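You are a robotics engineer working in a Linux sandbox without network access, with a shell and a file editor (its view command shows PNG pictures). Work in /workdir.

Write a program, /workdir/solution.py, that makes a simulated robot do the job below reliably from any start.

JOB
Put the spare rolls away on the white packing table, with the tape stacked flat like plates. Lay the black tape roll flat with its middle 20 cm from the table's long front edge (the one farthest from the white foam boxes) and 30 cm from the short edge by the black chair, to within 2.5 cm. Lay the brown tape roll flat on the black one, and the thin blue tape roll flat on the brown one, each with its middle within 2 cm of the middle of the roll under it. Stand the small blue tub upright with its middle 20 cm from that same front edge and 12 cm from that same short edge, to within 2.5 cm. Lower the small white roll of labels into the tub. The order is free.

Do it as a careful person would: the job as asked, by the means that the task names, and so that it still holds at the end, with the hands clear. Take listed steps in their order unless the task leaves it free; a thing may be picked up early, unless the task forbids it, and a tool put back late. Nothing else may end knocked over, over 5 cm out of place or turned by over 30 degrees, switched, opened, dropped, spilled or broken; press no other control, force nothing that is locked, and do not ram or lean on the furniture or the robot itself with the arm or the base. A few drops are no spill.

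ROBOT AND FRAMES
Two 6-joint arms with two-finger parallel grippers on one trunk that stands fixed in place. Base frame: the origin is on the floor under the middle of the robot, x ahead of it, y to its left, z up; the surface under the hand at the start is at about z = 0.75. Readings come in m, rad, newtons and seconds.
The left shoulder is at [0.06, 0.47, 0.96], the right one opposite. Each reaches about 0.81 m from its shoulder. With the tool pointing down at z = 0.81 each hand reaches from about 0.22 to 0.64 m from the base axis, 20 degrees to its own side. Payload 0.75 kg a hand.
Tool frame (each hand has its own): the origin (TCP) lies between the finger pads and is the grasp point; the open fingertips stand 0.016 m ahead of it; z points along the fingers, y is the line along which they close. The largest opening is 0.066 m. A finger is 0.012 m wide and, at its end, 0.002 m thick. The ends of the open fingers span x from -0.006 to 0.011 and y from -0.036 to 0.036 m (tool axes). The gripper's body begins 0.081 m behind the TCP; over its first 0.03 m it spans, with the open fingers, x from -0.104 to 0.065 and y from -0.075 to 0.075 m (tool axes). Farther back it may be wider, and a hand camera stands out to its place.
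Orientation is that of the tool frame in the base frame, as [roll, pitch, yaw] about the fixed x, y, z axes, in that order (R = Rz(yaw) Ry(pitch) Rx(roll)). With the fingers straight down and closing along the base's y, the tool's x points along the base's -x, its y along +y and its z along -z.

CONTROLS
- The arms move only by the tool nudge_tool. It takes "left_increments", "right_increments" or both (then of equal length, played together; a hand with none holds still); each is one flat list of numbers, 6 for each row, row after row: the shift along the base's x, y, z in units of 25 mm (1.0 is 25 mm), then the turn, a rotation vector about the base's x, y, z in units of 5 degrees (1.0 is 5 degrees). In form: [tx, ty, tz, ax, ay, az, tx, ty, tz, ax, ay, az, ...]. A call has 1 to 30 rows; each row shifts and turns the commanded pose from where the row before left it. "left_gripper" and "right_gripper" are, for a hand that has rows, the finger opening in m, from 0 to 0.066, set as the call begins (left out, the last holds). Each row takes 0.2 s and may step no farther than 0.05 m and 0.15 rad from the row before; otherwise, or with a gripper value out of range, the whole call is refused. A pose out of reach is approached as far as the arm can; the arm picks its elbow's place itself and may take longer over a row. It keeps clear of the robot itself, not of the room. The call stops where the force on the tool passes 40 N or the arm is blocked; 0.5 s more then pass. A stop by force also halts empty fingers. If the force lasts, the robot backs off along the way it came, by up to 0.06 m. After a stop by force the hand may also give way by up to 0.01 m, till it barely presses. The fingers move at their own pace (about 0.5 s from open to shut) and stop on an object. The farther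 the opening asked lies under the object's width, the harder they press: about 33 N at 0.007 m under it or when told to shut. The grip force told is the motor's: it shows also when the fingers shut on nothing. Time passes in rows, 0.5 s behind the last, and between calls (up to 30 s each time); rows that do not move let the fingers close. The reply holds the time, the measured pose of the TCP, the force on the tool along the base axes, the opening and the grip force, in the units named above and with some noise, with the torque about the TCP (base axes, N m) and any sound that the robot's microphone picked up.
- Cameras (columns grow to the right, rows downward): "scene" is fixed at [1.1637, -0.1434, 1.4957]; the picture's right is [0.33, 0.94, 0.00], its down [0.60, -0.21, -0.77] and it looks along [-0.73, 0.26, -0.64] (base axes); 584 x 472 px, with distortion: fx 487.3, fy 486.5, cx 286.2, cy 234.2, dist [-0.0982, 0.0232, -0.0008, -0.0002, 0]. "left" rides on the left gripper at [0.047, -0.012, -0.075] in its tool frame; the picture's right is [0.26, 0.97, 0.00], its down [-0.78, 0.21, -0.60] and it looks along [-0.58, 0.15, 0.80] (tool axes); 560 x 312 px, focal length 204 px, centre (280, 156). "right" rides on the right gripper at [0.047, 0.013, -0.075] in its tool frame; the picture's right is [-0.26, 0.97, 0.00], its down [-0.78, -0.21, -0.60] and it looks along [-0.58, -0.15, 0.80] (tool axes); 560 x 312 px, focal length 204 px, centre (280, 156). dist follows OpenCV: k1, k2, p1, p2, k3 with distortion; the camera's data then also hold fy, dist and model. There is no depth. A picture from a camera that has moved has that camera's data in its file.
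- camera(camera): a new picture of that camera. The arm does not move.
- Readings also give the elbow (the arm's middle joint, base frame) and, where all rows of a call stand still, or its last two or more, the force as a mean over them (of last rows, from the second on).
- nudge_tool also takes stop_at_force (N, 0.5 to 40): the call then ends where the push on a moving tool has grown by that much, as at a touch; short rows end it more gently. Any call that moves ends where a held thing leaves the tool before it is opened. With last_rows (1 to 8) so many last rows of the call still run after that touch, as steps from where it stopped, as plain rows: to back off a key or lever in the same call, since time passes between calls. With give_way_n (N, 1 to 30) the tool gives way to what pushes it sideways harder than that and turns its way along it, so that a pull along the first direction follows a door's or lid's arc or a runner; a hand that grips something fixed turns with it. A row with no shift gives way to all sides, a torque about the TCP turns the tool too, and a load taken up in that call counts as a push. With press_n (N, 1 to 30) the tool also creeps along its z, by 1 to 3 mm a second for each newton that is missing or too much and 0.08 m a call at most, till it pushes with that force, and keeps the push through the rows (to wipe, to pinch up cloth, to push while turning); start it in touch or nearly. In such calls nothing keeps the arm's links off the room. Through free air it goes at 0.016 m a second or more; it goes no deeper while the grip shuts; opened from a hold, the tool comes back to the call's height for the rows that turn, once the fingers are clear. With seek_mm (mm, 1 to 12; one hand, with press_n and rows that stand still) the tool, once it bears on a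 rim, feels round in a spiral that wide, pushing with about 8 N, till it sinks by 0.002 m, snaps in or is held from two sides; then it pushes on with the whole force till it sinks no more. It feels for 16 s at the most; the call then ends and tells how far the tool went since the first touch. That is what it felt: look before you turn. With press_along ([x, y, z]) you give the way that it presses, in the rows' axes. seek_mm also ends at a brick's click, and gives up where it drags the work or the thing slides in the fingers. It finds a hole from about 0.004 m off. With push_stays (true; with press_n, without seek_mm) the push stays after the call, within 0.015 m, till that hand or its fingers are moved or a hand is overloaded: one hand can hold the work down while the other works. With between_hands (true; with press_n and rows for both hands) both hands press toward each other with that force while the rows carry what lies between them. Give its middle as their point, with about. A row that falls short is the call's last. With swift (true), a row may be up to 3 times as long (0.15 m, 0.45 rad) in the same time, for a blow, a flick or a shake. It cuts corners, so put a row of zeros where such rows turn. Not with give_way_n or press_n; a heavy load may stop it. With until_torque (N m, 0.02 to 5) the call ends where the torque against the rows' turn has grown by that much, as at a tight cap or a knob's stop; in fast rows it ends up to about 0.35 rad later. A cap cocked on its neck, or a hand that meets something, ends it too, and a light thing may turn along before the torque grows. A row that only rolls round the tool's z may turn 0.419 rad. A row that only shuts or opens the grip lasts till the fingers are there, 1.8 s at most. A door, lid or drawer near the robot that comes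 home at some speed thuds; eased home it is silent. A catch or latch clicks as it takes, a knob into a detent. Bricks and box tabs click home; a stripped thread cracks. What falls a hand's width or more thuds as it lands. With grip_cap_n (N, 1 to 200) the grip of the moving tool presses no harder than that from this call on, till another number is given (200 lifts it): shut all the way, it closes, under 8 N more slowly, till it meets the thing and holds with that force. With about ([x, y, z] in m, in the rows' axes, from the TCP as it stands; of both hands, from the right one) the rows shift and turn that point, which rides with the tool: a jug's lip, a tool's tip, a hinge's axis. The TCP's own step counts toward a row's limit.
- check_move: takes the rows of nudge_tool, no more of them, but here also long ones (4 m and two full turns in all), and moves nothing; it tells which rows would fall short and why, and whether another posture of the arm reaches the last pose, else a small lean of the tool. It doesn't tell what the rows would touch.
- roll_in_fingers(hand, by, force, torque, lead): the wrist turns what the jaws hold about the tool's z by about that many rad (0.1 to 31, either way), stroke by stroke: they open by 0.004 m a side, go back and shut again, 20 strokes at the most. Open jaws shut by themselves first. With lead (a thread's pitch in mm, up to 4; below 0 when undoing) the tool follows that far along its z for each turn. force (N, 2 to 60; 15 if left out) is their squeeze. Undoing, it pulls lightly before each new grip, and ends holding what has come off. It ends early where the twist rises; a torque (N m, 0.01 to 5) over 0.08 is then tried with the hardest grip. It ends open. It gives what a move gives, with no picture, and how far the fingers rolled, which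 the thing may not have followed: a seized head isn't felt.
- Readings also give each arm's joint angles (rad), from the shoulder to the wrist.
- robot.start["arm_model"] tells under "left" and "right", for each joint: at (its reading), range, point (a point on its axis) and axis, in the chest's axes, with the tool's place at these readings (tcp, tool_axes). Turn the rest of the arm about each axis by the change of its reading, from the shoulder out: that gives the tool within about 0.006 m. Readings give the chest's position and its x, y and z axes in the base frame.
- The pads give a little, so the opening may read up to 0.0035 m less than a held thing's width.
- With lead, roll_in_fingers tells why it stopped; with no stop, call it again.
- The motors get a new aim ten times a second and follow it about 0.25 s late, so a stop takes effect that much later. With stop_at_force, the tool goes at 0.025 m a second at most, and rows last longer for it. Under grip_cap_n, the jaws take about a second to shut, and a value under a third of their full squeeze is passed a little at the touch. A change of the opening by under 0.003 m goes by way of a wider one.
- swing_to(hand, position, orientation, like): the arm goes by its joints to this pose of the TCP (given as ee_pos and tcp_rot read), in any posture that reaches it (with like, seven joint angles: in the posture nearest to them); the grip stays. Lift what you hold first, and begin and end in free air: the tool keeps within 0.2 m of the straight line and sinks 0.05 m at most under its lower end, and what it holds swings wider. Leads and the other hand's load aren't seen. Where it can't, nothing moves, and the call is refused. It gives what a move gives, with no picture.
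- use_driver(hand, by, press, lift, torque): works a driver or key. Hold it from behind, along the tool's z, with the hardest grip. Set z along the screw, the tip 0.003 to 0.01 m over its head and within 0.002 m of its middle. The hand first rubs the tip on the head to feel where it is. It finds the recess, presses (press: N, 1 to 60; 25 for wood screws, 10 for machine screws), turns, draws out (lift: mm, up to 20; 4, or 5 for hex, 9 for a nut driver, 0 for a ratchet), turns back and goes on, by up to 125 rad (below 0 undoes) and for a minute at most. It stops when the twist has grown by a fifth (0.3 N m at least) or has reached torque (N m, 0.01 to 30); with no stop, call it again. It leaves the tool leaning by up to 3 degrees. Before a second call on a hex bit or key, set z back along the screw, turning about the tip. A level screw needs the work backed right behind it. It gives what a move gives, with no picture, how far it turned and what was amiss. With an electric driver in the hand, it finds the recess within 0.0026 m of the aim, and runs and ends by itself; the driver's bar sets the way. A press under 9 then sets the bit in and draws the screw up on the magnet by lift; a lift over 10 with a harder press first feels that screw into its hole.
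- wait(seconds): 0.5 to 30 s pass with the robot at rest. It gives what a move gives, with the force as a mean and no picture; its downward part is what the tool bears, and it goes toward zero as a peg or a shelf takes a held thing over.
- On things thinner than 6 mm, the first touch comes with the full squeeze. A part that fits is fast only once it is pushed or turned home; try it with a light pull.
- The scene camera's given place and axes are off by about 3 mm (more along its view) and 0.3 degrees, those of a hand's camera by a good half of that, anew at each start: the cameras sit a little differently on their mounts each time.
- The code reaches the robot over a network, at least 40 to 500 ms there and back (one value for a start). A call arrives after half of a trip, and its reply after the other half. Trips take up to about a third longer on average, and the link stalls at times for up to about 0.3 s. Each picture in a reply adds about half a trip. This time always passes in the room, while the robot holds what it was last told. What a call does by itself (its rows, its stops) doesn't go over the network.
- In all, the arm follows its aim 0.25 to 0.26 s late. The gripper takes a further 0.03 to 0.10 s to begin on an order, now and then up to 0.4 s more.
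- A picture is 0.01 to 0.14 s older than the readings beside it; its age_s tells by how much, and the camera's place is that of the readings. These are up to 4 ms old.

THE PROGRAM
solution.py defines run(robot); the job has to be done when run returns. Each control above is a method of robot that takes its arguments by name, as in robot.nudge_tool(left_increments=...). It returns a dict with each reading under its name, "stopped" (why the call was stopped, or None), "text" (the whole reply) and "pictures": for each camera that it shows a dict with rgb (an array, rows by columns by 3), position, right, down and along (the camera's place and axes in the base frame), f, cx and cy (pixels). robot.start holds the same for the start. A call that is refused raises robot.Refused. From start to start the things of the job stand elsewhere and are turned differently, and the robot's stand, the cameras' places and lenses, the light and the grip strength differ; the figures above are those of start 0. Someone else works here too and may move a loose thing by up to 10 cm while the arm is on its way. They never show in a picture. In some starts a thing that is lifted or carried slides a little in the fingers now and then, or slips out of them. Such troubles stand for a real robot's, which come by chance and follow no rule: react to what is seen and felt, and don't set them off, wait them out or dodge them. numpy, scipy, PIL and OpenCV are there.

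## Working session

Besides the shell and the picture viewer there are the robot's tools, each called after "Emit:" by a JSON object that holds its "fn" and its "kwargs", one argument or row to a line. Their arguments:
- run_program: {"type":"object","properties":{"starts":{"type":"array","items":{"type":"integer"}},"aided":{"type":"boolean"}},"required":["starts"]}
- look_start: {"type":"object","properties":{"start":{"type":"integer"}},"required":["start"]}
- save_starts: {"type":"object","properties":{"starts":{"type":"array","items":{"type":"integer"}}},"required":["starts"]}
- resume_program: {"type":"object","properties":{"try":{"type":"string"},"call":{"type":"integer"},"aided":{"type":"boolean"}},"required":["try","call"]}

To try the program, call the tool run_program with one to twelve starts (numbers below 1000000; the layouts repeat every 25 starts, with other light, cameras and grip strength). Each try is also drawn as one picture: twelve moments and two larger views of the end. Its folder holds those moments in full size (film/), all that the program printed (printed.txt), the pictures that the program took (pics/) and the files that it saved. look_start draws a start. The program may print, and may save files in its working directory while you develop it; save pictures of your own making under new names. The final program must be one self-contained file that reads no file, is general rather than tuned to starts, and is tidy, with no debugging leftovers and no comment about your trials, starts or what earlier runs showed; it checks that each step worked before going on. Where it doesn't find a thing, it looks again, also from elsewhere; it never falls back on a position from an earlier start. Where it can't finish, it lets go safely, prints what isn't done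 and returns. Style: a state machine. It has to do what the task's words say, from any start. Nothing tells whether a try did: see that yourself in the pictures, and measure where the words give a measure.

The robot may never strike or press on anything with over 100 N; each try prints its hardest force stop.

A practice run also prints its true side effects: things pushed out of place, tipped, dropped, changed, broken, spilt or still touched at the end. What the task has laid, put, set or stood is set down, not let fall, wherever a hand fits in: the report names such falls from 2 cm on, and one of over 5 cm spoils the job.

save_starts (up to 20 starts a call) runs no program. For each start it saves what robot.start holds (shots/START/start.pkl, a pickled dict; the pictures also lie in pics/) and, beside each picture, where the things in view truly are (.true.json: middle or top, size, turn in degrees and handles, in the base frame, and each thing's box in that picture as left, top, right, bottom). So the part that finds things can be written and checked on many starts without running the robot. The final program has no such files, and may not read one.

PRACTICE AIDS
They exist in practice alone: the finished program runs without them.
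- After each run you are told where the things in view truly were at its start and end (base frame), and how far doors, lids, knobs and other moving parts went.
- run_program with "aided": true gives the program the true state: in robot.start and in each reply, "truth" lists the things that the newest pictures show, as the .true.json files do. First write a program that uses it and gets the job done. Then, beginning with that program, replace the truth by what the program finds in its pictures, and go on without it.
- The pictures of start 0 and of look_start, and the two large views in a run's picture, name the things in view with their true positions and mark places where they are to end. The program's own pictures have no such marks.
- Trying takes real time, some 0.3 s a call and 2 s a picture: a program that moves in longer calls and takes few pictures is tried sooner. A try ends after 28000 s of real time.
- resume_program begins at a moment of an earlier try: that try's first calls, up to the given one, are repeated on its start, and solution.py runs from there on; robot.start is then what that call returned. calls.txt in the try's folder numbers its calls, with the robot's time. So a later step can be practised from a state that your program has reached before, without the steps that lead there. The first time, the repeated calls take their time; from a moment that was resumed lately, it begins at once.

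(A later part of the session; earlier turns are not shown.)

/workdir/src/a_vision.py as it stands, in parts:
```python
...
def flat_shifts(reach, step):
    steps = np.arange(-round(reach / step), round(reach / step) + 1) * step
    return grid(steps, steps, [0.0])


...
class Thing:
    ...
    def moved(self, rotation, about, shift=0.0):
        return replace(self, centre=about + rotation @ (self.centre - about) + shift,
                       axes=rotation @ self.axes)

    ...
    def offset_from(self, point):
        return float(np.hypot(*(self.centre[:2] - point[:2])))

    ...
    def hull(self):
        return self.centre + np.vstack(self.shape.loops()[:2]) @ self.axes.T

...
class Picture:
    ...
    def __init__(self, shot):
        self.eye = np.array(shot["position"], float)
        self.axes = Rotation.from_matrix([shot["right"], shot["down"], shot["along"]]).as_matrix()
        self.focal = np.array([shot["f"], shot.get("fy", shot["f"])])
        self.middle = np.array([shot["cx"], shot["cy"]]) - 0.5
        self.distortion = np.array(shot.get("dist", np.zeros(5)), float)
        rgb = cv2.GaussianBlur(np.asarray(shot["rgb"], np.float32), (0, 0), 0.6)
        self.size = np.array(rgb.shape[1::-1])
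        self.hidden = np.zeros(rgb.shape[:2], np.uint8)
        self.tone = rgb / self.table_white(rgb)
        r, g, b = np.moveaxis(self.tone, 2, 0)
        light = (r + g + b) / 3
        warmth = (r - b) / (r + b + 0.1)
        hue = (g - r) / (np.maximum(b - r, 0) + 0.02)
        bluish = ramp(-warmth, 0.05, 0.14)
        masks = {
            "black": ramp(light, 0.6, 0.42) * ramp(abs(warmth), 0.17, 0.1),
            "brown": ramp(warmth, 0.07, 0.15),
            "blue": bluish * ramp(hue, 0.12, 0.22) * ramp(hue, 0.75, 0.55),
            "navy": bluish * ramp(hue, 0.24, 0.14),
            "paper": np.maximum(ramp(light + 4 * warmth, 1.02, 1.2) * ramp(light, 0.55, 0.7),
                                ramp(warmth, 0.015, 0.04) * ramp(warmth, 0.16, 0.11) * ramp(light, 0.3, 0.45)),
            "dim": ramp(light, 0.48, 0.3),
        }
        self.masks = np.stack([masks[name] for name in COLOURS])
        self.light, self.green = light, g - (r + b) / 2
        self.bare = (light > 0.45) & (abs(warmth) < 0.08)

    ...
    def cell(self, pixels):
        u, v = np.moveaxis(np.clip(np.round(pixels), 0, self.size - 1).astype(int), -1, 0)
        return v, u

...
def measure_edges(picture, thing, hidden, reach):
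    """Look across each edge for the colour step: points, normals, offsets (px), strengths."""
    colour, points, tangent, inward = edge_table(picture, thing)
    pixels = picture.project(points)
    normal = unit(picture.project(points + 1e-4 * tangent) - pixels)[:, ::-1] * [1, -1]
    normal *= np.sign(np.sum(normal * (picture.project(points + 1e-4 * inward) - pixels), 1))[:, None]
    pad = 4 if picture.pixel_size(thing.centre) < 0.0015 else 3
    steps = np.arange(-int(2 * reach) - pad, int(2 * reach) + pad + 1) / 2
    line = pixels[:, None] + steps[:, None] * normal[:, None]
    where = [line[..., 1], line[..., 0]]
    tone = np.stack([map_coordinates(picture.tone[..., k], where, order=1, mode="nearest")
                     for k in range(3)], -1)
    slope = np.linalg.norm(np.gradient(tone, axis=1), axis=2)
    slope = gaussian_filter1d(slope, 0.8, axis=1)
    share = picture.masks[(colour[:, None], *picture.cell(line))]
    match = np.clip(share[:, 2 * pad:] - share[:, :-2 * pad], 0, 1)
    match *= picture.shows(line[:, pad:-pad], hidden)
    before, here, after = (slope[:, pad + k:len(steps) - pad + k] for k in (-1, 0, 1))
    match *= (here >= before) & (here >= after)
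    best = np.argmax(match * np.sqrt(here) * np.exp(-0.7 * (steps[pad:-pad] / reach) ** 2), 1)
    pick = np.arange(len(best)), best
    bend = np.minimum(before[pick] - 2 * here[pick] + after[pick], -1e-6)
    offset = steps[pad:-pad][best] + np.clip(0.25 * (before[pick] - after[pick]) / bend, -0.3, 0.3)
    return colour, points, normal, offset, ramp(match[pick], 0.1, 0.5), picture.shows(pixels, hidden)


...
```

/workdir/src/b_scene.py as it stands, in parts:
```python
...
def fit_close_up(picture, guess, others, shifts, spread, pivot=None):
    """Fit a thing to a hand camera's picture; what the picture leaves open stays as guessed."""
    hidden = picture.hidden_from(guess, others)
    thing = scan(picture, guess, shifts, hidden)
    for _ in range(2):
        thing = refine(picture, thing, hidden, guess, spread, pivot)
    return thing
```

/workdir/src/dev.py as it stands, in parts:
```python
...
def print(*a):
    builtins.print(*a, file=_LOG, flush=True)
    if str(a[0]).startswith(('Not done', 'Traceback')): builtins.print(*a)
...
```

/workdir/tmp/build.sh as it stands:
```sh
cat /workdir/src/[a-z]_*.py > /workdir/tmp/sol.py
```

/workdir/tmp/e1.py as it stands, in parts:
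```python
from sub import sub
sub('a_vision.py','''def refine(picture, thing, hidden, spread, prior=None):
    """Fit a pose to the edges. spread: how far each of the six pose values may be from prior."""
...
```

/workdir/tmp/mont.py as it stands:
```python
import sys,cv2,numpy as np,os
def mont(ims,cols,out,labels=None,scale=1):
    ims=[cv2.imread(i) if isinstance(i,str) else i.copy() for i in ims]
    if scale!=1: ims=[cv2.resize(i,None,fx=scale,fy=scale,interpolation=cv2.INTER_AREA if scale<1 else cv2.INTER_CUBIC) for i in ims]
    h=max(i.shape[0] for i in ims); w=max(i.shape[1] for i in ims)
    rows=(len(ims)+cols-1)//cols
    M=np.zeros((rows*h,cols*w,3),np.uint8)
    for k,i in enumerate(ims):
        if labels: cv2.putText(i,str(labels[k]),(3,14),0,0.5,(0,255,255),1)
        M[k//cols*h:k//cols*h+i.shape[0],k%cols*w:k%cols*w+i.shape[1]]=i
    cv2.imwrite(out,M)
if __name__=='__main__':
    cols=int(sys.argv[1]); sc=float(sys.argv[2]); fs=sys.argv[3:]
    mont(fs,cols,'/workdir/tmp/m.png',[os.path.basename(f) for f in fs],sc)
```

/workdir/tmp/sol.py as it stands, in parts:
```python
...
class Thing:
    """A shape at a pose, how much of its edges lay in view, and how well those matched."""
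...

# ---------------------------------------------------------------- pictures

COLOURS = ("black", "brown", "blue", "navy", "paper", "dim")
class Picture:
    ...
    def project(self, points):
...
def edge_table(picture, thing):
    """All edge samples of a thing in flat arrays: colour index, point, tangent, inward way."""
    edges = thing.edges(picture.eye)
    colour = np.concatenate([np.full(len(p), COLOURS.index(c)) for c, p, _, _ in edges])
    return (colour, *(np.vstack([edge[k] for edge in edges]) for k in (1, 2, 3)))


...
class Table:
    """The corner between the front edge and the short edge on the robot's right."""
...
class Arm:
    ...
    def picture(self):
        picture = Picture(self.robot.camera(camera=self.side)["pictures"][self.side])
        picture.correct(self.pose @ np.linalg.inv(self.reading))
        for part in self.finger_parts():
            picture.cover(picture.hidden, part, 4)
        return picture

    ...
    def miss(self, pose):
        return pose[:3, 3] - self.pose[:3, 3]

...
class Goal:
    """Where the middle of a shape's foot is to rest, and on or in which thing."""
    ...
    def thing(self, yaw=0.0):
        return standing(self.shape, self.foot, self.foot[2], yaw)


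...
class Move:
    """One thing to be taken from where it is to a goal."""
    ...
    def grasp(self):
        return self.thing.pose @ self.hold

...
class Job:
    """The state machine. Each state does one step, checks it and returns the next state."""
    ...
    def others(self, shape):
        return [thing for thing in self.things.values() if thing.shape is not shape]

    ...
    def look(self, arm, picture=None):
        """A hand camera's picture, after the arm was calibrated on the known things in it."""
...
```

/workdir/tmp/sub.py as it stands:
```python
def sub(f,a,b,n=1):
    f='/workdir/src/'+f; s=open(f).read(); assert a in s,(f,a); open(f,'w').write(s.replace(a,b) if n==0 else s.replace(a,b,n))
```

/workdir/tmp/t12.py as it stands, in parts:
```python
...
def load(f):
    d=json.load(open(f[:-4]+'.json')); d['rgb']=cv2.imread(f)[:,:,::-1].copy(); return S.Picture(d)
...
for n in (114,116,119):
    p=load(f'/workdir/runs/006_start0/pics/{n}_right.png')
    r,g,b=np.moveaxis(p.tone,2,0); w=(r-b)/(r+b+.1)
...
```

```bash
cd /workdir && cat > tmp/brief.sh <<'E'
grep -v -e '^     go' -e '^     calib' $1/log.txt | grep -v -E '^[0-9]+s #[0-9]+ (choose|descend|grip|lift|withdraw|release|check_rest|lower|align|approach)$' | sed -e 's/ tl0//g; s/ l0//g' | cut -c1-200
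E
cat > tmp/states.sh <<'E'
for d in "$@"; do echo "== $d: $(grep -E '^[0-9]+s #|^    [a-z]|STOPPED|Not done|Traceback' $d/log.txt | sed -E 's/^[0-9]+s #[0-9]+ //; s/^    (black|brown|blue tape|blue tub|roll of labels).* (left|right) (final|ASIDE) cost ([0-9.]+) tilt ([0-9]+).*/[\1 \2 \3 \4 t\5]/; s/^ +STOPPED call ([0-9]+).*\): (.{20}).*/STOP#\1(\2)/' | tr '\n' ' ' | sed -e 's/survey choose //g; s/approach descend grip lift carry align lower check_rest release withdraw/OK/g')"; done
E
sh tmp/states.sh runs/008_*; sh tmp/brief.sh runs/008_start108 | tail -42
```

```text
== runs/008_start100: [black left final 1.04 t20] OK [brown right final 0.04 t0] OK [blue tub right final 0.86 t20] approach descend withdraw [blue tub right final 4.46 t50] OK [roll of labels right final 0.20 t0] OK [blue tape left final 1.15 t30] OK finish 
== runs/008_start101: [black left final 0.00 t0] OK [brown right final 0.37 t0] OK [blue tub right final 0.39 t11] approach descend withdraw [blue tub right final 0.43 t11] approach descend withdraw [blue tub right final 0.44 t11] OK [roll of labels right final 0.08 t0] approach descend withdraw [roll of labels right final 1.41 t20] OK [blue tape left final 0.32 t20] OK finish 
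== runs/008_start102: [black left final 0.06 t0] OK [brown right final 0.06 t0] OK [blue tub right final 0.89 t20] OK [roll of labels right final 0.11 t0] OK [blue tape left final 0.23 t10] OK finish 
== runs/008_start104: [black left final 0.01 t0] OK [brown left final 0.49 t20] OK [blue tub right final 0.28 t11] approach descend withdraw [blue tub right final 0.30 t11] OK [roll of labels right final 0.50 t10] OK [blue tape left final 0.31 t20] OK finish 
== runs/008_start105: [black left final 0.06 t0] OK [brown right final 0.07 t0] OK [blue tub right final 0.94 t20] OK [roll of labels right final 0.08 t0] OK [blue tape left final 0.82 t20] OK finish 
== runs/008_start106: [black left final 0.08 t10] OK [brown left final 0.00 t0] OK [blue tub left final 0.55 t20] OK [roll of labels left final 0.95 t10] OK [blue tape left final 0.03 t0] OK finish 
== runs/008_start107: [black left final 0.04 t0] OK [brown right final 0.05 t0] OK [blue tub right final 0.38 t11] OK [roll of labels right final 0.35 t10] OK [blue tape left final 0.30 t10] OK finish 
== runs/008_start108: [black left final 0.03 t0] OK [brown left final 0.27 t10] OK [blue tub right final 2.46 t30] OK [roll of labels right final 0.88 t10] OK [blue tape left final 0.32 t20] approach descend withdraw [blue tape left final 0.32 t20] approach descend withdraw [blue tape left final 0.32 t20] approach descend withdraw [blue tape left final 0.32 t20] approach descend withdraw [blue tape left final 0.32 t20] approach descend withdraw [blue tape left final 0.32 t20] approach descend withdraw [blue tape left final 0.32 t20] approach descend withdraw [blue tape left final 0.32 t20] approach descend withdraw finish Not done: the blue tape roll is not in its place. 
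    blue tape roll left final cost 0.32 tilt 20 [573.4 119.  762.5] [388.   40.8 846. ]
     find#153 blue q0.89 s0.89 [0.5 3.  0.5] | navy q0.91 s0.97 [ 2.1  4.6 -0. ] | paper q0.96 s1.00 [ 1.4  4.  -0.2] []
     locate#154 blue q0.77 s0.68 [0.7 3.1 0.3] [ 0.3  0.1 -0.2]
     locate#157 blue q0.54 s0.54 [0.5 3.4 0.3] [ 0.1  0.3 -0.2]
     locate#160 None 
260s #161 survey
     find#165 black q0.90 s0.24 [ 1.3  3.4 -0. ] | brown q0.82 s0.80 [ 1.   3.8 -0. ] | blue q0.90 s1.00 [0.4 3.  0.5] | navy q0.90 s0.97 [ 2.3  4.8 -0. ] | paper q0.96 s1.00 [ 1.4  4.  -0.2] []
    blue tape roll left final cost 0.32 tilt 20 [573.4 119.  762.5] [388.   40.8 846. ]
     find#169 blue q0.86 s0.88 [0.6 3.1 0.5] | navy q0.88 s0.97 [ 2.1  4.4 -0. ] | paper q0.96 s1.00 [ 1.4  4.  -0.2] []
     locate#170 blue q0.70 s0.67 [0.5 3.3 0.4] [ 0.1  0.2 -0.1]
     locate#173 blue q0.51 s0.52 [0.7 3.3 0.3] [ 0.4  0.3 -0.2]
     locate#176 None 
287s #177 survey
     find#181 black q0.90 s0.24 [ 1.3  3.4 -0. ] | brown q0.82 s0.80 [ 1.   3.8 -0. ] | blue q0.90 s1.00 [0.4 3.  0.5] | navy q0.90 s0.97 [ 2.3  4.8 -0. ] | paper q0.96 s1.00 [ 1.4  4.  -0.2] []
    blue tape roll left final cost 0.32 tilt 20 [573.4 119.  762.5] [388.   40.8 846. ]
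     find#185 blue q0.87 s0.85 [0.5 3.  0.5] | navy q0.90 s0.97 [ 2.3  4.9 -0. ] | paper q0.96 s1.00 [ 1.4  4.  -0.2] []
     locate#186 blue q0.66 s0.68 [0.6 2.9 0.3] [ 0.2 -0.1 -0.2]
     locate#188 None 
310s #189 survey
     find#193 black q0.90 s0.24 [ 1.3  3.4 -0. ] | brown q0.82 s0.80 [ 1.   3.8 -0. ] | blue q0.90 s1.00 [0.4 3.  0.5] | navy q0.90 s0.97 [ 2.3  4.8 -0. ] | paper q0.96 s1.00 [ 1.4  4.  -0.2] []
    blue tape roll left final cost 0.32 tilt 20 [573.4 119.  762.5] [388.   40.8 846. ]
     find#197 blue q0.87 s0.86 [0.5 3.  0.5] | navy q0.89 s0.97 [ 2.4  4.9 -0. ] | paper q0.96 s1.00 [ 1.4  4.  -0.2] []
     locate#198 blue q0.65 s0.67 [0.4 3.1 0.3] [ 0.1  0.1 -0.2]
     locate#201 None 
334s #202 survey
     find#206 black q0.90 s0.24 [ 1.3  3.4 -0. ] | brown q0.82 s0.80 [ 1.   3.8 -0. ] | blue q0.89 s1.00 [0.4 3.  0.5] | navy q0.89 s0.97 [ 2.3  4.8 -0. ] | paper q0.96 s1.00 [ 1.4  4.  -0.2] []
    blue tape roll left final cost 0.32 tilt 20 [573.4 119.  762.5] [388.   40.8 846. ]
     find#210 blue q0.87 s0.85 [0.5 3.  0.5] | navy q0.89 s0.97 [ 2.   4.4 -0. ] | paper q0.96 s1.00 [ 1.4  4.  -0.2] []
     locate#211 blue q0.64 s0.70 [0.4 3.1 0.4] [-0.1  0.1 -0.1]
     locate#216 blue q0.53 s0.53 [0.7 3.3 0.5] [0.3 0.2 0. ]
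     locate#222 None 
366s #223 survey
     find#227 black q0.90 s0.24 [ 1.3  3.4 -0. ] | brown q0.82 s0.80 [ 1.   3.8 -0. ] | blue q0.90 s1.00 [0.4 3.  0.5] | navy q0.89 s0.97 [ 2.3  4.9 -0. ] | paper q0.96 s1.00 [ 1.4  4.  -0.2] []
    blue tape roll left final cost 0.32 tilt 20 [573.4 119.  762.5] [388.   40.8 846. ]
     find#231 blue q0.87 s0.87 [0.6 3.  0.5] | navy q0.90 s0.97 [ 2.1  4.6 -0. ] | paper q0.96 s1.00 [ 1.4  4.  -0.2] []
     locate#232 blue q0.65 s0.68 [0.5 3.1 0.4] [ 0.1  0.1 -0.1]
     locate#237 blue q0.57 s0.52 [0.7 3.4 0.7] [0.3 0.4 0.2]
     locate#241 None 
395s #242 survey
     find#246 black q0.90 s0.24 [ 1.3  3.4 -0. ] | brown q0.81 s0.80 [ 1.1  3.8 -0. ] | blue q0.90 s1.00 [0.4 3.  0.5] | navy q0.90 s0.97 [ 2.1  4.6 -0. ] | paper q0.96 s1.00 [ 1.4  4.  -0.2] []
404s #246 finish
Not done: the blue tape roll is not in its place.
```

```bash
cd /workdir && for r in 100 101 104; do echo == $r; sh tmp/brief.sh runs/008_start$r | grep -B4 -A2 -E 'None|\[.*(navy|paper)' | grep -v '^--' | cut -c1-170 | head -24; done; grep -h -E 'locate.* None' runs/008_*/log.txt | head -8; python tmp/mont.py 3 0.8 runs/008_start108/d154_loc.jpg runs/008_start108/d157_loc.jpg runs/008_start108/d160_loc.jpg
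```

```text
== 100
0s #0 survey
     find#5 black q0.80 s1.00 [ 7.4  3.6 -0. ] | brown q0.95 s1.00 [ 8.1  5.6 -0. ] | blue q0.92 s1.00 [5.1 4.1 0.5] | navy q0.83 s1.00 [ 6.4  5.8 -0. ] | paper q0.82 s1.
    black tape roll left final cost 1.04 tilt 20 [327.4 121.6 774. ] [444.1 -52.8 750. ]
     find#9 black q0.82 s1.00 [ 7.4  3.6 -0. ] | brown q0.95 s1.00 [ 8.1  5.6 -0. ] | blue q0.92 s1.00 [5.1 4.1 0.5] | navy q0.83 s1.00 [ 6.4  5.8 -0. ] | paper q0.83 s1.
     locate#10 black q0.92 s0.61 [5.9 3.5 0.5] [-1.4 -0.1  0.5]
     locate#12 black q0.92 s0.56 [6.1 3.1 0.1] [-1.3 -0.5  0.1]
     locate#15 black q0.81 s0.38 [5.3 3.1 0.1] [-2.1 -0.5  0.1]
     hold#18 True [0.65, 0.6, 0.4, 0.58] black q0.65 s0.27 l1 [ 6.9  2.4 -0.2] [  7.3 -47.8   3.3] [-18.6   0.7] gap 17.7
32s #18 carry
     hold#20 True [0.69, 0.67, 0.38, 0.69] black q0.69 s0.28 l1 [ 6.5  3.5 -0.9] tl1 [  8.  -48.2   3.2] [-19.    0.6] gap 17.7
     find#21 blue q0.92 s1.00 [5.1 4.1 0.5] | navy q0.83 s1.00 [ 6.4  5.8 -0. ] []
43s #28 survey
     find#33 black q0.88 s1.00 [ 6.7  5.  -0. ] | brown q0.95 s1.00 [ 8.1  5.6 -0. ] | blue q0.92 s1.00 [5.1 4.1 0.5] | navy q0.83 s1.00 [ 6.4  5.8 -0. ] | paper q0.81 s1
    brown tape roll right final cost 0.04 tilt 0 [ 300.1 -137.4  774. ] [444.7 -54.  798. ]
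     find#37 black q0.88 s1.00 [ 6.7  5.  -0. ] | brown q0.95 s1.00 [ 8.3  5.7 -0. ] | blue q0.92 s1.00 [5.1 4.1 0.5] | navy q0.84 s1.00 [ 6.3  5.7 -0. ] | paper q0.80 s1
     locate#38 brown q0.88 s0.60 [6.2 3.4 0.6] [-1.9 -2.2  0.6]
     locate#40 brown q0.90 s0.54 [6.3 3.8 0.2] [-1.7 -1.8  0.2]
     locate#43 brown q0.71 s0.41 [5.3 3.5 0.2] [-2.8 -2.1  0.2]
     hold#46 True [0.72, 0.69, 0.69, 0.69] brown q0.72 s0.24 l1 [ 6.4  3.4 -0.1] [ 6.1 46.2  6.4] [-0.2 -0.5] gap 16.7
70s #46 carry
     hold#48 True [0.69, 0.68, 0.74, 0.71] brown q0.74 s0.24 l1 [ 6.5  3.1 -1.5] tl2 [ 6.9 46.5  7.2] [-1.4 -0.3] gap 16.2
     find#49 blue q0.93 s1.00 [5.1 4.1 0.5] | navy q0.84 s1.00 [ 6.3  5.5 -0. ] | paper q0.87 s1.00 [ 8.1  4.7 -0. ] []
80s #56 survey
     find#60 black q0.80 s0.23 [ 5.9  4.3 -0. ] | brown q0.85 s0.79 [ 7.   5.1 -0. ] | blue q0.92 s1.00 [5.1 4.1 0.5] | navy q0.83 s1.00 [ 6.5  5.8 -0. ] | paper q0.81 s1
== 101
0s #0 survey
     find#5 black q0.87 s1.00 [-2.1 -2.8  0. ] | brown q0.88 s1.00 [-2.1 -4.5  0. ] | blue q0.93 s1.00 [-0.3 -4.3  0.5] | navy q0.76 s1.00 [ 0.3 -6.2 -0. ] | paper q0.86 
    black tape roll left final cost 0.00 tilt 0 [267.9 155.2 774. ] [383.9  34.1 750. ]
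     find#9 black q0.88 s1.00 [-2.  -2.9  0. ] | brown q0.87 s1.00 [-2.1 -4.5  0. ] | blue q0.94 s1.00 [-0.3 -4.3  0.5] | navy q0.76 s1.00 [ 0.3 -6.2 -0. ] | paper q0.87 
     locate#10 black q0.85 s0.70 [-2.4 -2.9 -0.2] [-0.3 -0.1 -0.2]
     locate#13 black q0.91 s0.51 [-3.4 -2.5  0.2] [-1.3  0.3  0.2]
     locate#16 black q0.77 s0.38 [-3.9 -2.8  0.5] [-1.8 -0.   0.5]
     hold#19 True [0.87] black q0.87 s0.28 [-3.8 -2.6  0.2] [  2.9 -47.1   6.7] [ 0.2 -0. ] gap 17.2
35s #19 carry
     hold#21 True [0.88] black q0.88 s0.27 l1 [-4.2 -3.3  1. ] tl1 [  2.5 -47.1   6.9] [ 0.2 -0.2] gap 17.2
     find#22 brown q0.88 s1.00 [-2.  -4.4  0. ] | blue q0.93 s1.00 [-0.3 -4.3  0.5] | navy q0.76 s1.00 [ 0.3 -6.2 -0. ] | paper q0.83 s1.00 [-2.2 -3.5 -0. ] []
46s #29 survey
     find#34 black q0.87 s1.00 [-1.1 -3.8  0. ] | brown q0.88 s1.00 [-2.1 -4.4  0. ] | blue q0.93 s1.00 [-0.3 -4.4  0.5] | navy q0.75 s1.00 [ 0.2 -6.2 -0. ] | paper q0.85
    brown tape roll right final cost 0.37 tilt 0 [ 264.9 -128.4  774. ] [387.9  34.2 798. ]
     find#38 black q0.87 s1.00 [-1.1 -3.8  0. ] | brown q0.93 s0.75 [-1.9 -4.5  0. ] | blue q0.93 s1.00 [-0.3 -4.3  0.5] | navy q0.76 s1.00 [ 0.3 -6.2 -0. ] | paper q0.84
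     locate#39 brown q0.83 s0.69 [-1.2 -4.6 -0.4] [ 0.9 -0.2 -0.4]
     locate#44 brown q0.91 s0.56 [-0.7 -3.7  0.4] [1.4 0.7 0.4]
     locate#47 brown q0.77 s0.47 [ 0.6 -4.   0.2] [2.7 0.4 0.2]
     hold#50 True [0.85] brown q0.85 s0.34 l1 [-0.2 -4.3  0.2] [ 1.  44.7  9. ] [-0.7  0.2] gap 15.1
77s #50 carry
     hold#52 True [0.74, 0.74, 0.66, 0.66] brown q0.74 s0.31 l1 [-0.3 -4.6  0.9] tl1 [ 1.1 45.6  8.6] [-0.9  0.2] gap 15.1
     find#53 blue q0.93 s1.00 [-0.3 -4.4  0.5] | navy q0.76 s1.00 [ 0.3 -6.3 -0. ] []
89s #60 survey
     find#65 black q0.90 s0.25 [-1. -4.  0.] | brown q0.75 s0.83 [-1.6 -3.5  0. ] | blue q0.93 s1.00 [-0.3 -4.3  0.5] | navy q0.76 s1.00 [ 0.3 -6.2 -0. ] | paper q0.91 s1
== 104
0s #0 survey
     find#5 black q0.85 s1.00 [-3.2  0.5 -0. ] | brown q0.84 s1.00 [-1.4  0.1 -0. ] | blue q0.94 s1.00 [-2.6  1.4  0.5] | navy q0.74 s1.00 [-0.3  0.5 -0. ] | paper q0.89 
    black tape roll left final cost 0.01 tilt 0 [272.8 186.5 774. ] [383.6  40.7 750. ]
     find#9 black q0.87 s0.93 [-3.2  0.5 -0. ] | brown q0.84 s1.00 [-1.4  0.1 -0. ] | blue q0.94 s1.00 [-2.6  1.4  0.5] | navy q0.73 s1.00 [-0.4  0.5 -0. ] | paper q0.92 
     locate#10 black q0.88 s0.65 [-3.9 -0.  -0.7] [-0.7 -0.5 -0.7]
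     locate#12 black q0.93 s0.51 [-4.1  0.7 -0.7] [-0.9  0.2 -0.7]
     locate#15 black q0.88 s0.39 [-3.7  0.6 -0.8] [-0.5  0.1 -0.8]
     hold#18 True [0.83] black q0.83 s0.27 [-3.9  0.9 -0.2] [  2.9 -45.7   7.2] [0.3 0.2] gap 17.1
35s #18 carry
     hold#20 True [0.86] black q0.86 s0.24 l1 [-4.4  0.4  0.4] tl1 [  2.1 -45.8   7.5] [ 0.1 -0.1] gap 17.1
     find#21 brown q0.83 s1.00 [-1.4  0.  -0. ] | blue q0.94 s1.00 [-2.6  1.4  0.5] | navy q0.73 s1.00 [-0.3  0.4 -0. ] []
48s #28 survey
     find#33 black q0.84 s1.00 [-2.1  1.  -0. ] | brown q0.83 s1.00 [-1.4  0.1 -0. ] | blue q0.94 s1.00 [-2.6  1.4  0.5] | navy q0.75 s1.00 [-0.3  0.4 -0. ] | paper q0.90
    brown tape roll left final cost 0.49 tilt 20 [ 238.6 -109.9  774. ] [386.9  40.  798. ]
     find#38 black q0.82 s1.00 [-2.1  1.  -0. ] | brown q0.85 s0.92 [-1.3  0.1 -0. ] | blue q0.94 s1.00 [-2.6  1.4  0.5] | navy q0.73 s1.00 [-0.3  0.5 -0. ] []
     locate#39 brown q0.87 s0.66 [-2.2  0.3  0.3] [-0.8  0.3  0.3]
     locate#41 brown q0.84 s0.57 [-2.1 -0.1  0.1] [-0.7 -0.1  0.1]
     locate#44 brown q0.73 s0.37 [-2.5  0.1  0.1] [-1.   0.   0.1]
     hold#47 True [0.58, 0.59, 0.33, 0.46] brown q0.59 s0.29 l1 [-2.9  0.1  0.4] tl2 [  6.7 -42.6   4.7] [-19.5  -0.1] gap 16.8
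83s #47 carry
     hold#49 True [0.6, 0.61, 0.64, 0.62] brown q0.64 s0.30 l1 [-2.5  1.6  0.3] tl1 [  6.6 -42.5   4.4] [-19.4  -0.1] gap 16.8
     find#50 blue q0.94 s1.00 [-2.6  1.4  0.5] | navy q0.72 s1.00 [-0.1  0.6 -0. ] []
100s #58 survey
     find#62 black q0.91 s0.24 [-2.3  1.  -0. ] | brown q0.84 s0.81 [-2.7  0.4 -0. ] | blue q0.94 s1.00 [-2.6  1.4  0.5] | navy q0.72 s1.00 [-0.3  0.5 -0. ] | paper q0.91
     locate#67 None 
     locate#76 None 
     locate#91 None 
     locate#132 None 
     locate#73 None 
     locate#128 None 
     locate#144 None 
     locate#160 None 
```

View /workdir/tmp/m.png

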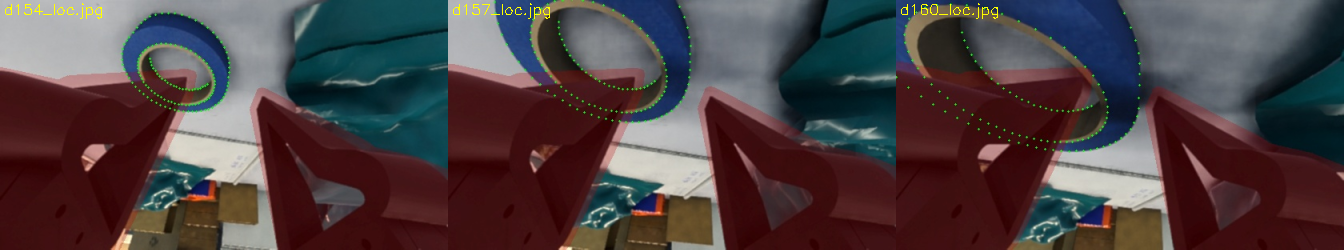

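```bash
cd /workdir && cat > tmp/rec.py <<'E'
import pickle,glob,cv2,numpy as np,types
import sol as S
from dataclasses import replace
np.set_printoptions(suppress=True,linewidth=200,precision=1)
SH={s.name:s for s in S.SHAPES}
def T(t): return S.Thing(SH[t[0]],t[1],t[2],t[3],t[4])
class R:
    def __init__(s,start): s.start=start
    def camera(s,camera):
        sh=dict(s.rec['shot']); sh['rgb']=cv2.imdecode(sh['rgb'],1); return {'pictures':{camera:sh}}
def shots(pat,pred=lambda r:True):
    for f in sorted(glob.glob('/workdir/runs/'+pat+'/shots.pkl')):
        D=pickle.load(open(f,'rb')); rb=R(D['start']); run=f.split('/')[-2]
        for r in D['shots']:
            r['run']=run
            if not pred(r): continue
            rb.rec=r; job=S.Job(rb)
            for a in job.arms:
                a.errors,a.joints,a.reading,a.gap,n=r['arms'][a.side]; a.nsight=n
            job.things={SH[t[0]]:T(t) for t in r['things']}
            job.held=SH.get(r['held'])
            if r['table']: job.table=S.Table(*r['table'])
            if r['move']:
                side,t,hold,foot,yaw=r['move']; t=T(t)
                job.move=S.Move(job.arms[side=='right'],t,S.Goal(t.shape,foot),hold,yaw,0)
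            yield r,job
def draw(pic,things,txt=''):
    im=np.clip(pic.tone[:,:,::-1]*190,0,255).astype(np.uint8)
    im[pic.hidden>0]=im[pic.hidden>0]//4*3+np.array([0,0,50],np.uint8)
    for t in things:
        if t is None: continue
        for u in pic.project(S.edge_table(pic,t)[1]): cv2.circle(im,tuple(int(v) for v in np.clip(u+.5,-99,9999)),1,(0,255,0),-1)
    cv2.putText(im,txt,(4,im.shape[0]-8),0,.6,(0,255,255),2); return im
def gray(m): return cv2.cvtColor(np.clip(m*255,0,255).astype('uint8'),cv2.COLOR_GRAY2BGR)
def mont(ims,cols,scale=1,f='/workdir/tmp/m.png'):
    h=max(i.shape[0] for i in ims);w=max(i.shape[1] for i in ims)
    ims=[cv2.copyMakeBorder(i,0,h-i.shape[0],0,w-i.shape[1],0) for i in ims]
    ims+=[ims[0]*0]*(-len(ims)%cols)
    m=np.vstack([np.hstack(ims[i:i+cols]) for i in range(0,len(ims),cols)])
    cv2.imwrite(f,cv2.resize(m,None,fx=scale,fy=scale,interpolation=cv2.INTER_AREA))
E
cat > tmp/t13.py <<'E'
from rec import *
ims=[]
want={('008_start108',160),('008_start100',67),('008_start101',76),('008_start101',91),('008_start101',132),('008_start104',73)}
for r,job in shots('008*',lambda r:(r['run'],r['n']) in want):
    p=job.move.arm.picture(); k=job.things[job.move.thing.shape]
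    rr,g,b=np.moveaxis(p.tone,2,0); w=(rr-b)/(rr+b+.1)
    ims+=[draw(p,[k],f"{r['run']} {r['n']} {r['state']}"),gray(.5+w*2),gray(p.masks[S.COLOURS.index('brown' if k.shape is S.BLUE else k.shape.colour)])]
    print(r['run'],r['n'],k.shape.name,(k.centre-r['truth'][k.shape.name]['centre'])*1000)
mont(ims,3,.75)
E
cd tmp && sh build.sh && python t13.py
```

```text
008_start100 67 blue tub [-64.5 -54.2  -0. ]
008_start101 76 blue tub [ 0.3 -6.2 -0. ]
008_start101 91 blue tub [ 0.3 -6.2 -0. ]
008_start101 132 roll of labels [-34.3 -62.5  -0. ]
008_start104 73 blue tub [-0.3  0.5 -0. ]
008_start108 160 blue tape roll [0.4 3.  0.5]
```

View /workdir/tmp/m.png

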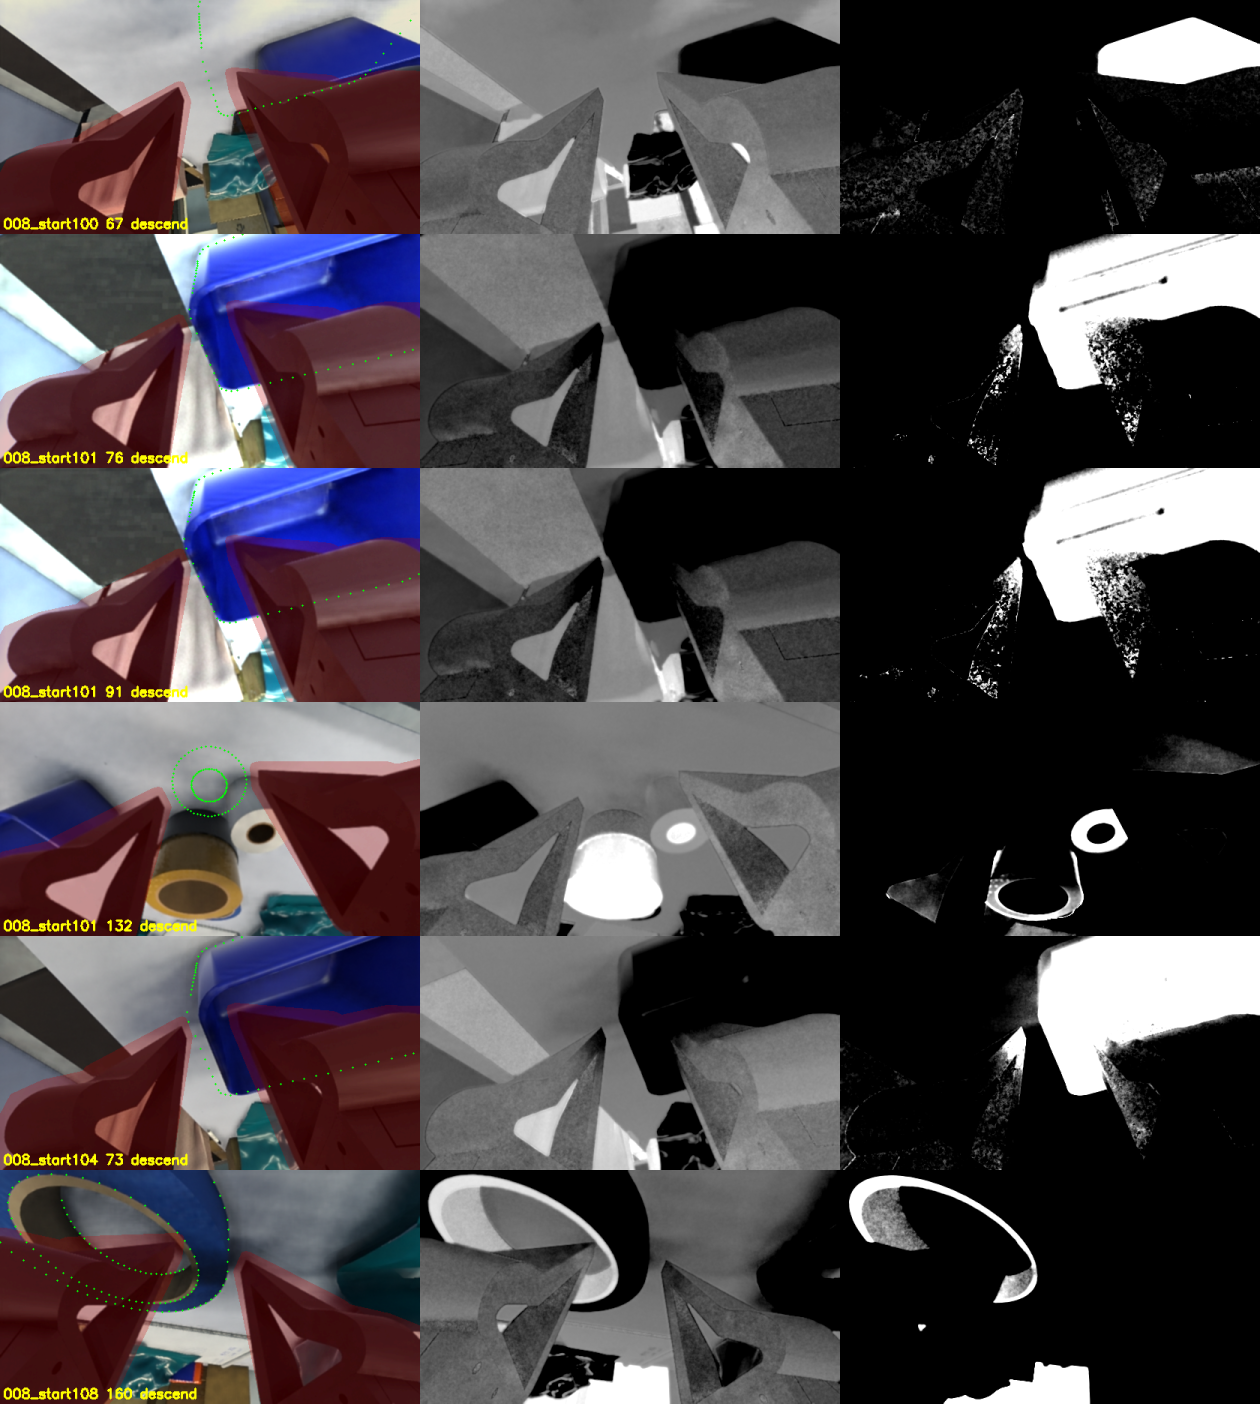

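```bash
cd /workdir && cat > tmp/t14.py <<'E'
# quality of true vs decoy poses in hand pictures (descend + hold)
from rec import *
import sys,collections
rng=np.random.default_rng(0)
res=collections.defaultdict(list); bad=[]
for r,job in shots(sys.argv[1],lambda r:r['cam']!='scene' and r['state']=='descend'):
    arm=job.move.arm; sh=job.move.thing.shape; k=job.things[sh]; tr=np.array(r['truth'][sh.name]['centre'])
    if np.linalg.norm(k.centre-tr)>0.02: continue
    p=job.look(arm) if not arm.nsight else arm.picture()
    oth=job.others(sh)
    f=S.fit_close_up(p,k,oth,S.flat_shifts(.02,.004),S.RESTING)
    ahead=arm.miss(job.move.grasp)@job.move.grasp[:3,2]
    st='far' if ahead>.075 else 'mid' if ahead>.015 else 'at'
    a=rng.uniform(0,6.3); d=k.moved(np.eye(3),k.centre,rng.uniform(.04,.08)*np.array([np.cos(a),np.sin(a),0]))
    g=S.fit_close_up(p,d,oth,S.flat_shifts(.02,.004),S.RESTING)
    res[sh.colour,st].append((f.quality,g.quality if g.offset_from(d.centre)<.02 else 0,np.linalg.norm(f.centre-k.centre)*1000))
    bad.append((f.quality,draw(p,[f],f"{r['run'][4:]} {r['n']} {st} {f.quality:.2f}")))
for key in sorted(res):
    a=np.array(res[key]); print(key,len(a),'true min/10%%/med %.2f %.2f %.2f'%(a[:,0].min(),np.percentile(a[:,0],10),np.median(a[:,0])),'decoy max/med %.2f %.2f'%(a[:,1].max(),np.median(a[:,1])),'move med/max %.1f %.1f'%(np.median(a[:,2]),a[:,2].max()))
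bad.sort(key=lambda b:b[0]); mont([b[1] for b in bad[:9]],3,.75)
E
cd tmp && time python t14.py '008*'
cat > e2.py <<'E'
from sub import sub
sub('a_vision.py','''        self.light, self.green''','''        # Shade tints both sides of an edge alike, so edges also go by the step in warmth.
        self.levels = np.stack([masks[name] * (1 - 2 * warmth) if name in ("blue", "navy") else
                                masks[name] + 4 * np.clip(warmth, -0.06, 0.07) * (name == "brown")
                                for name in COLOURS])
        self.light, self.green''')
sub('a_vision.py','''    share = picture.masks[(colour[:, None], *picture.cell(line))]
    match = np.clip(share[:, 2 * pad:] - share[:, :-2 * pad], 0, 1)''','''    level = picture.levels[(colour[:, None], *picture.cell(line))]
    match = np.clip(level[:, 2 * pad:] - level[:, :-2 * pad], 0, 1)''')
E
python e2.py && sh build.sh && python t14.py '008*'
```

```text
('black', 'at') 8 true min/10%/med 0.77 0.80 0.89 decoy max/med 0.15 0.08 move med/max 2.1 4.1
('black', 'far') 8 true min/10%/med 0.68 0.80 0.90 decoy max/med 0.05 0.03 move med/max 1.5 4.1
('black', 'mid') 8 true min/10%/med 0.82 0.88 0.92 decoy max/med 0.10 0.03 move med/max 2.1 4.6
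('blue', 'at') 12 true min/10%/med 0.31 0.38 0.71 decoy max/med 0.15 0.04 move med/max 0.8 2.7
('blue', 'far') 15 true min/10%/med 0.64 0.65 0.70 decoy max/med 0.09 0.03 move med/max 0.5 8.6
('blue', 'mid') 15 true min/10%/med 0.36 0.41 0.57 decoy max/med 0.09 0.03 move med/max 0.7 7.5
('brown', 'at') 8 true min/10%/med 0.67 0.69 0.74 decoy max/med 0.06 0.03 move med/max 1.1 3.5
('brown', 'far') 8 true min/10%/med 0.83 0.84 0.87 decoy max/med 0.06 0.03 move med/max 1.8 4.9
('brown', 'mid') 8 true min/10%/med 0.84 0.84 0.89 decoy max/med 0.05 0.03 move med/max 1.6 3.5
('navy', 'at') 11 true min/10%/med 0.30 0.49 0.65 decoy max/med 0.32 0.03 move med/max 2.0 7.0
('navy', 'far') 12 true min/10%/med 0.44 0.57 0.82 decoy max/med 0.36 0.02 move med/max 2.3 5.2
('navy', 'mid') 11 true min/10%/med 0.57 0.68 0.77 decoy max/med 0.04 0.02 move med/max 1.9 2.6
('paper', 'at') 8 true min/10%/med 0.61 0.74 0.92 decoy max/med 0.06 0.03 move med/max 1.5 2.4
('paper', 'far') 9 true min/10%/med 0.80 0.85 0.92 decoy max/med 0.07 0.02 move med/max 2.6 6.5
('paper', 'mid') 8 true min/10%/med 0.78 0.88 0.94 decoy max/med 0.08 0.03 move med/max 1.4 2.5
('black', 'at') 8 true min/10%/med 0.78 0.80 0.89 decoy max/med 0.15 0.08 move med/max 2.1 4.1
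('black', 'far') 8 true min/10%/med 0.68 0.80 0.90 decoy max/med 0.06 0.04 move med/max 1.5 4.1
('black', 'mid') 8 true min/10%/med 0.83 0.88 0.92 decoy max/med 0.10 0.03 move med/max 2.1 4.6
('blue', 'at') 12 true min/10%/med 0.78 0.79 0.86 decoy max/med 0.19 0.05 move med/max 0.8 2.7
('blue', 'far') 15 true min/10%/med 0.82 0.82 0.86 decoy max/med 0.10 0.03 move med/max 0.5 8.6
('blue', 'mid') 15 true min/10%/med 0.75 0.77 0.81 decoy max/med 0.09 0.03 move med/max 0.7 7.6
('brown', 'at') 8 true min/10%/med 0.70 0.71 0.75 decoy max/med 0.06 0.03 move med/max 1.1 3.5
('brown', 'far') 8 true min/10%/med 0.83 0.86 0.88 decoy max/med 0.06 0.03 move med/max 1.7 4.9
('brown', 'mid') 8 true min/10%/med 0.85 0.86 0.90 decoy max/med 0.06 0.03 move med/max 1.6 3.5
('navy', 'at') 11 true min/10%/med 0.47 0.50 0.66 decoy max/med 0.46 0.06 move med/max 2.1 7.0
('navy', 'far') 12 true min/10%/med 0.46 0.62 0.84 decoy max/med 0.36 0.03 move med/max 2.3 5.3
('navy', 'mid') 11 true min/10%/med 0.61 0.71 0.85 decoy max/med 0.12 0.04 move med/max 1.8 2.6
('paper', 'at') 8 true min/10%/med 0.61 0.74 0.92 decoy max/med 0.09 0.03 move med/max 1.5 2.4
('paper', 'far') 9 true min/10%/med 0.80 0.85 0.92 decoy max/med 0.07 0.02 move med/max 2.6 6.5
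('paper', 'mid') 8 true min/10%/med 0.78 0.88 0.94 decoy max/med 0.08 0.03 move med/max 1.4 2.5
real	0m27.635s
user	0m26.138s
sys	0m0.330s
```

View /workdir/tmp/m.png

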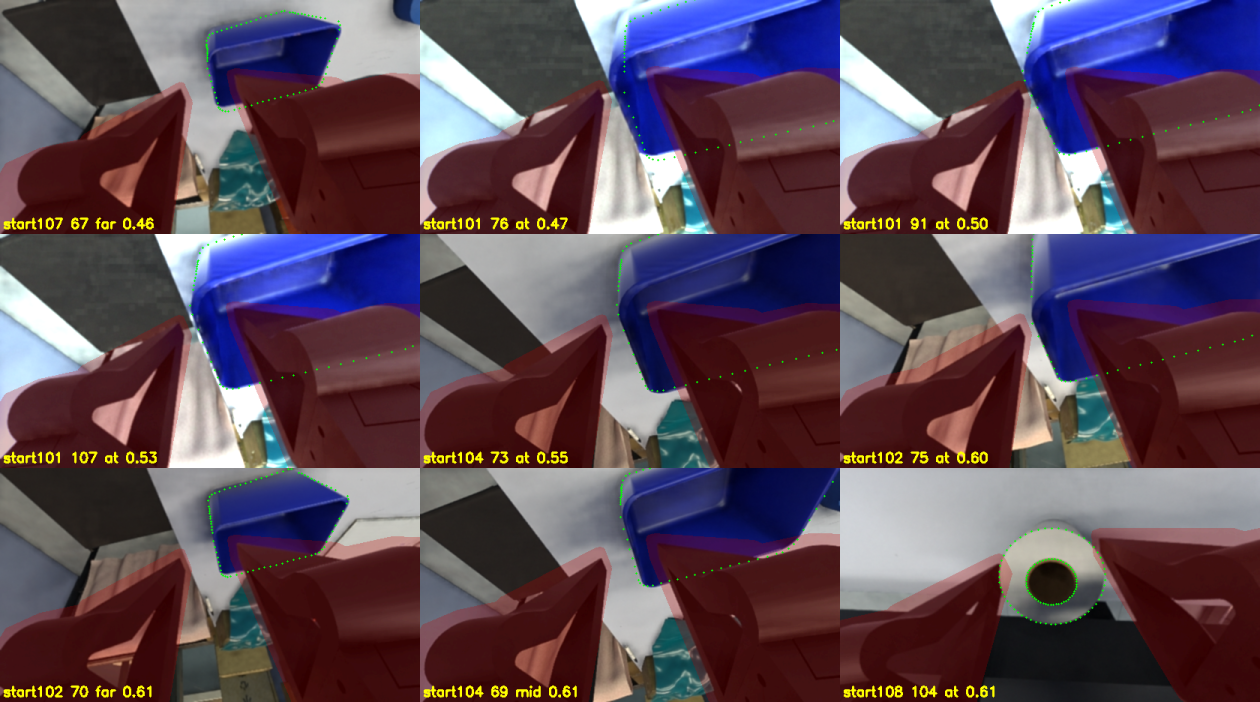

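```bash
cd /workdir/tmp && cat > t15.py <<'E'
from rec import *
ims=[]
want={('008_start107',67),('008_start102',70),('008_start105',68),('008_start106',65),('008_start108',67),('008_start104',67)}
seen=set()
for r,job in shots('008*',lambda r:r['cam']!='scene' and r['state']=='descend' and r['move'][1][0]=='blue tub'):
    if r['run'] in seen or len(ims)>=6 or r['run'].endswith('100'): continue
    seen.add(r['run'])
    arm=job.move.arm;p=job.look(arm) if not arm.nsight else arm.picture(); k=job.things[S.TUB]
    f=S.fit_close_up(p,k,[],S.flat_shifts(.02,.004),S.UNCALIBRATED)
    im=np.clip(p.tone[:,:,::-1]*190,0,255).astype(np.uint8); u0=int(p.project(f.centre)[0])-100; 
    im=cv2.resize(im[0:160,max(u0,0):max(u0,0)+220],None,fx=3,fy=3,interpolation=cv2.INTER_CUBIC)
    for u in p.project(f.hull()): cv2.circle(im,tuple(int(v) for v in ((u+.5-[max(u0,0),0])*3)),1,(0,255,0),-1)
    ims.append(im); print(r['run'],r['n'],f.quality,(f.centre-k.centre)*1000,np.degrees(f.lean))
mont(ims,2,1)
E
python t15.py
```

```text
008_start101 70 0.9242160784213197 [-3.2  3.9 -1.2] 1.7414321020273127
008_start102 70 0.9048804398683401 [ 2.6  2.8 -0.2] 2.0039167975862475
008_start104 67 0.924084316785731 [ 0.2  0.8 -0.5] 1.7114600845921901
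008_start105 68 0.9511394779126136 [ 0.8  0.9 -0.7] 0.8963157680171734
008_start106 65 0.938596775586439 [ 1.1  0.7 -3. ] 0.32389212988564375
008_start107 67 0.9027139784262475 [-0.5 -4.2 -1.7] 2.457418632025205
```

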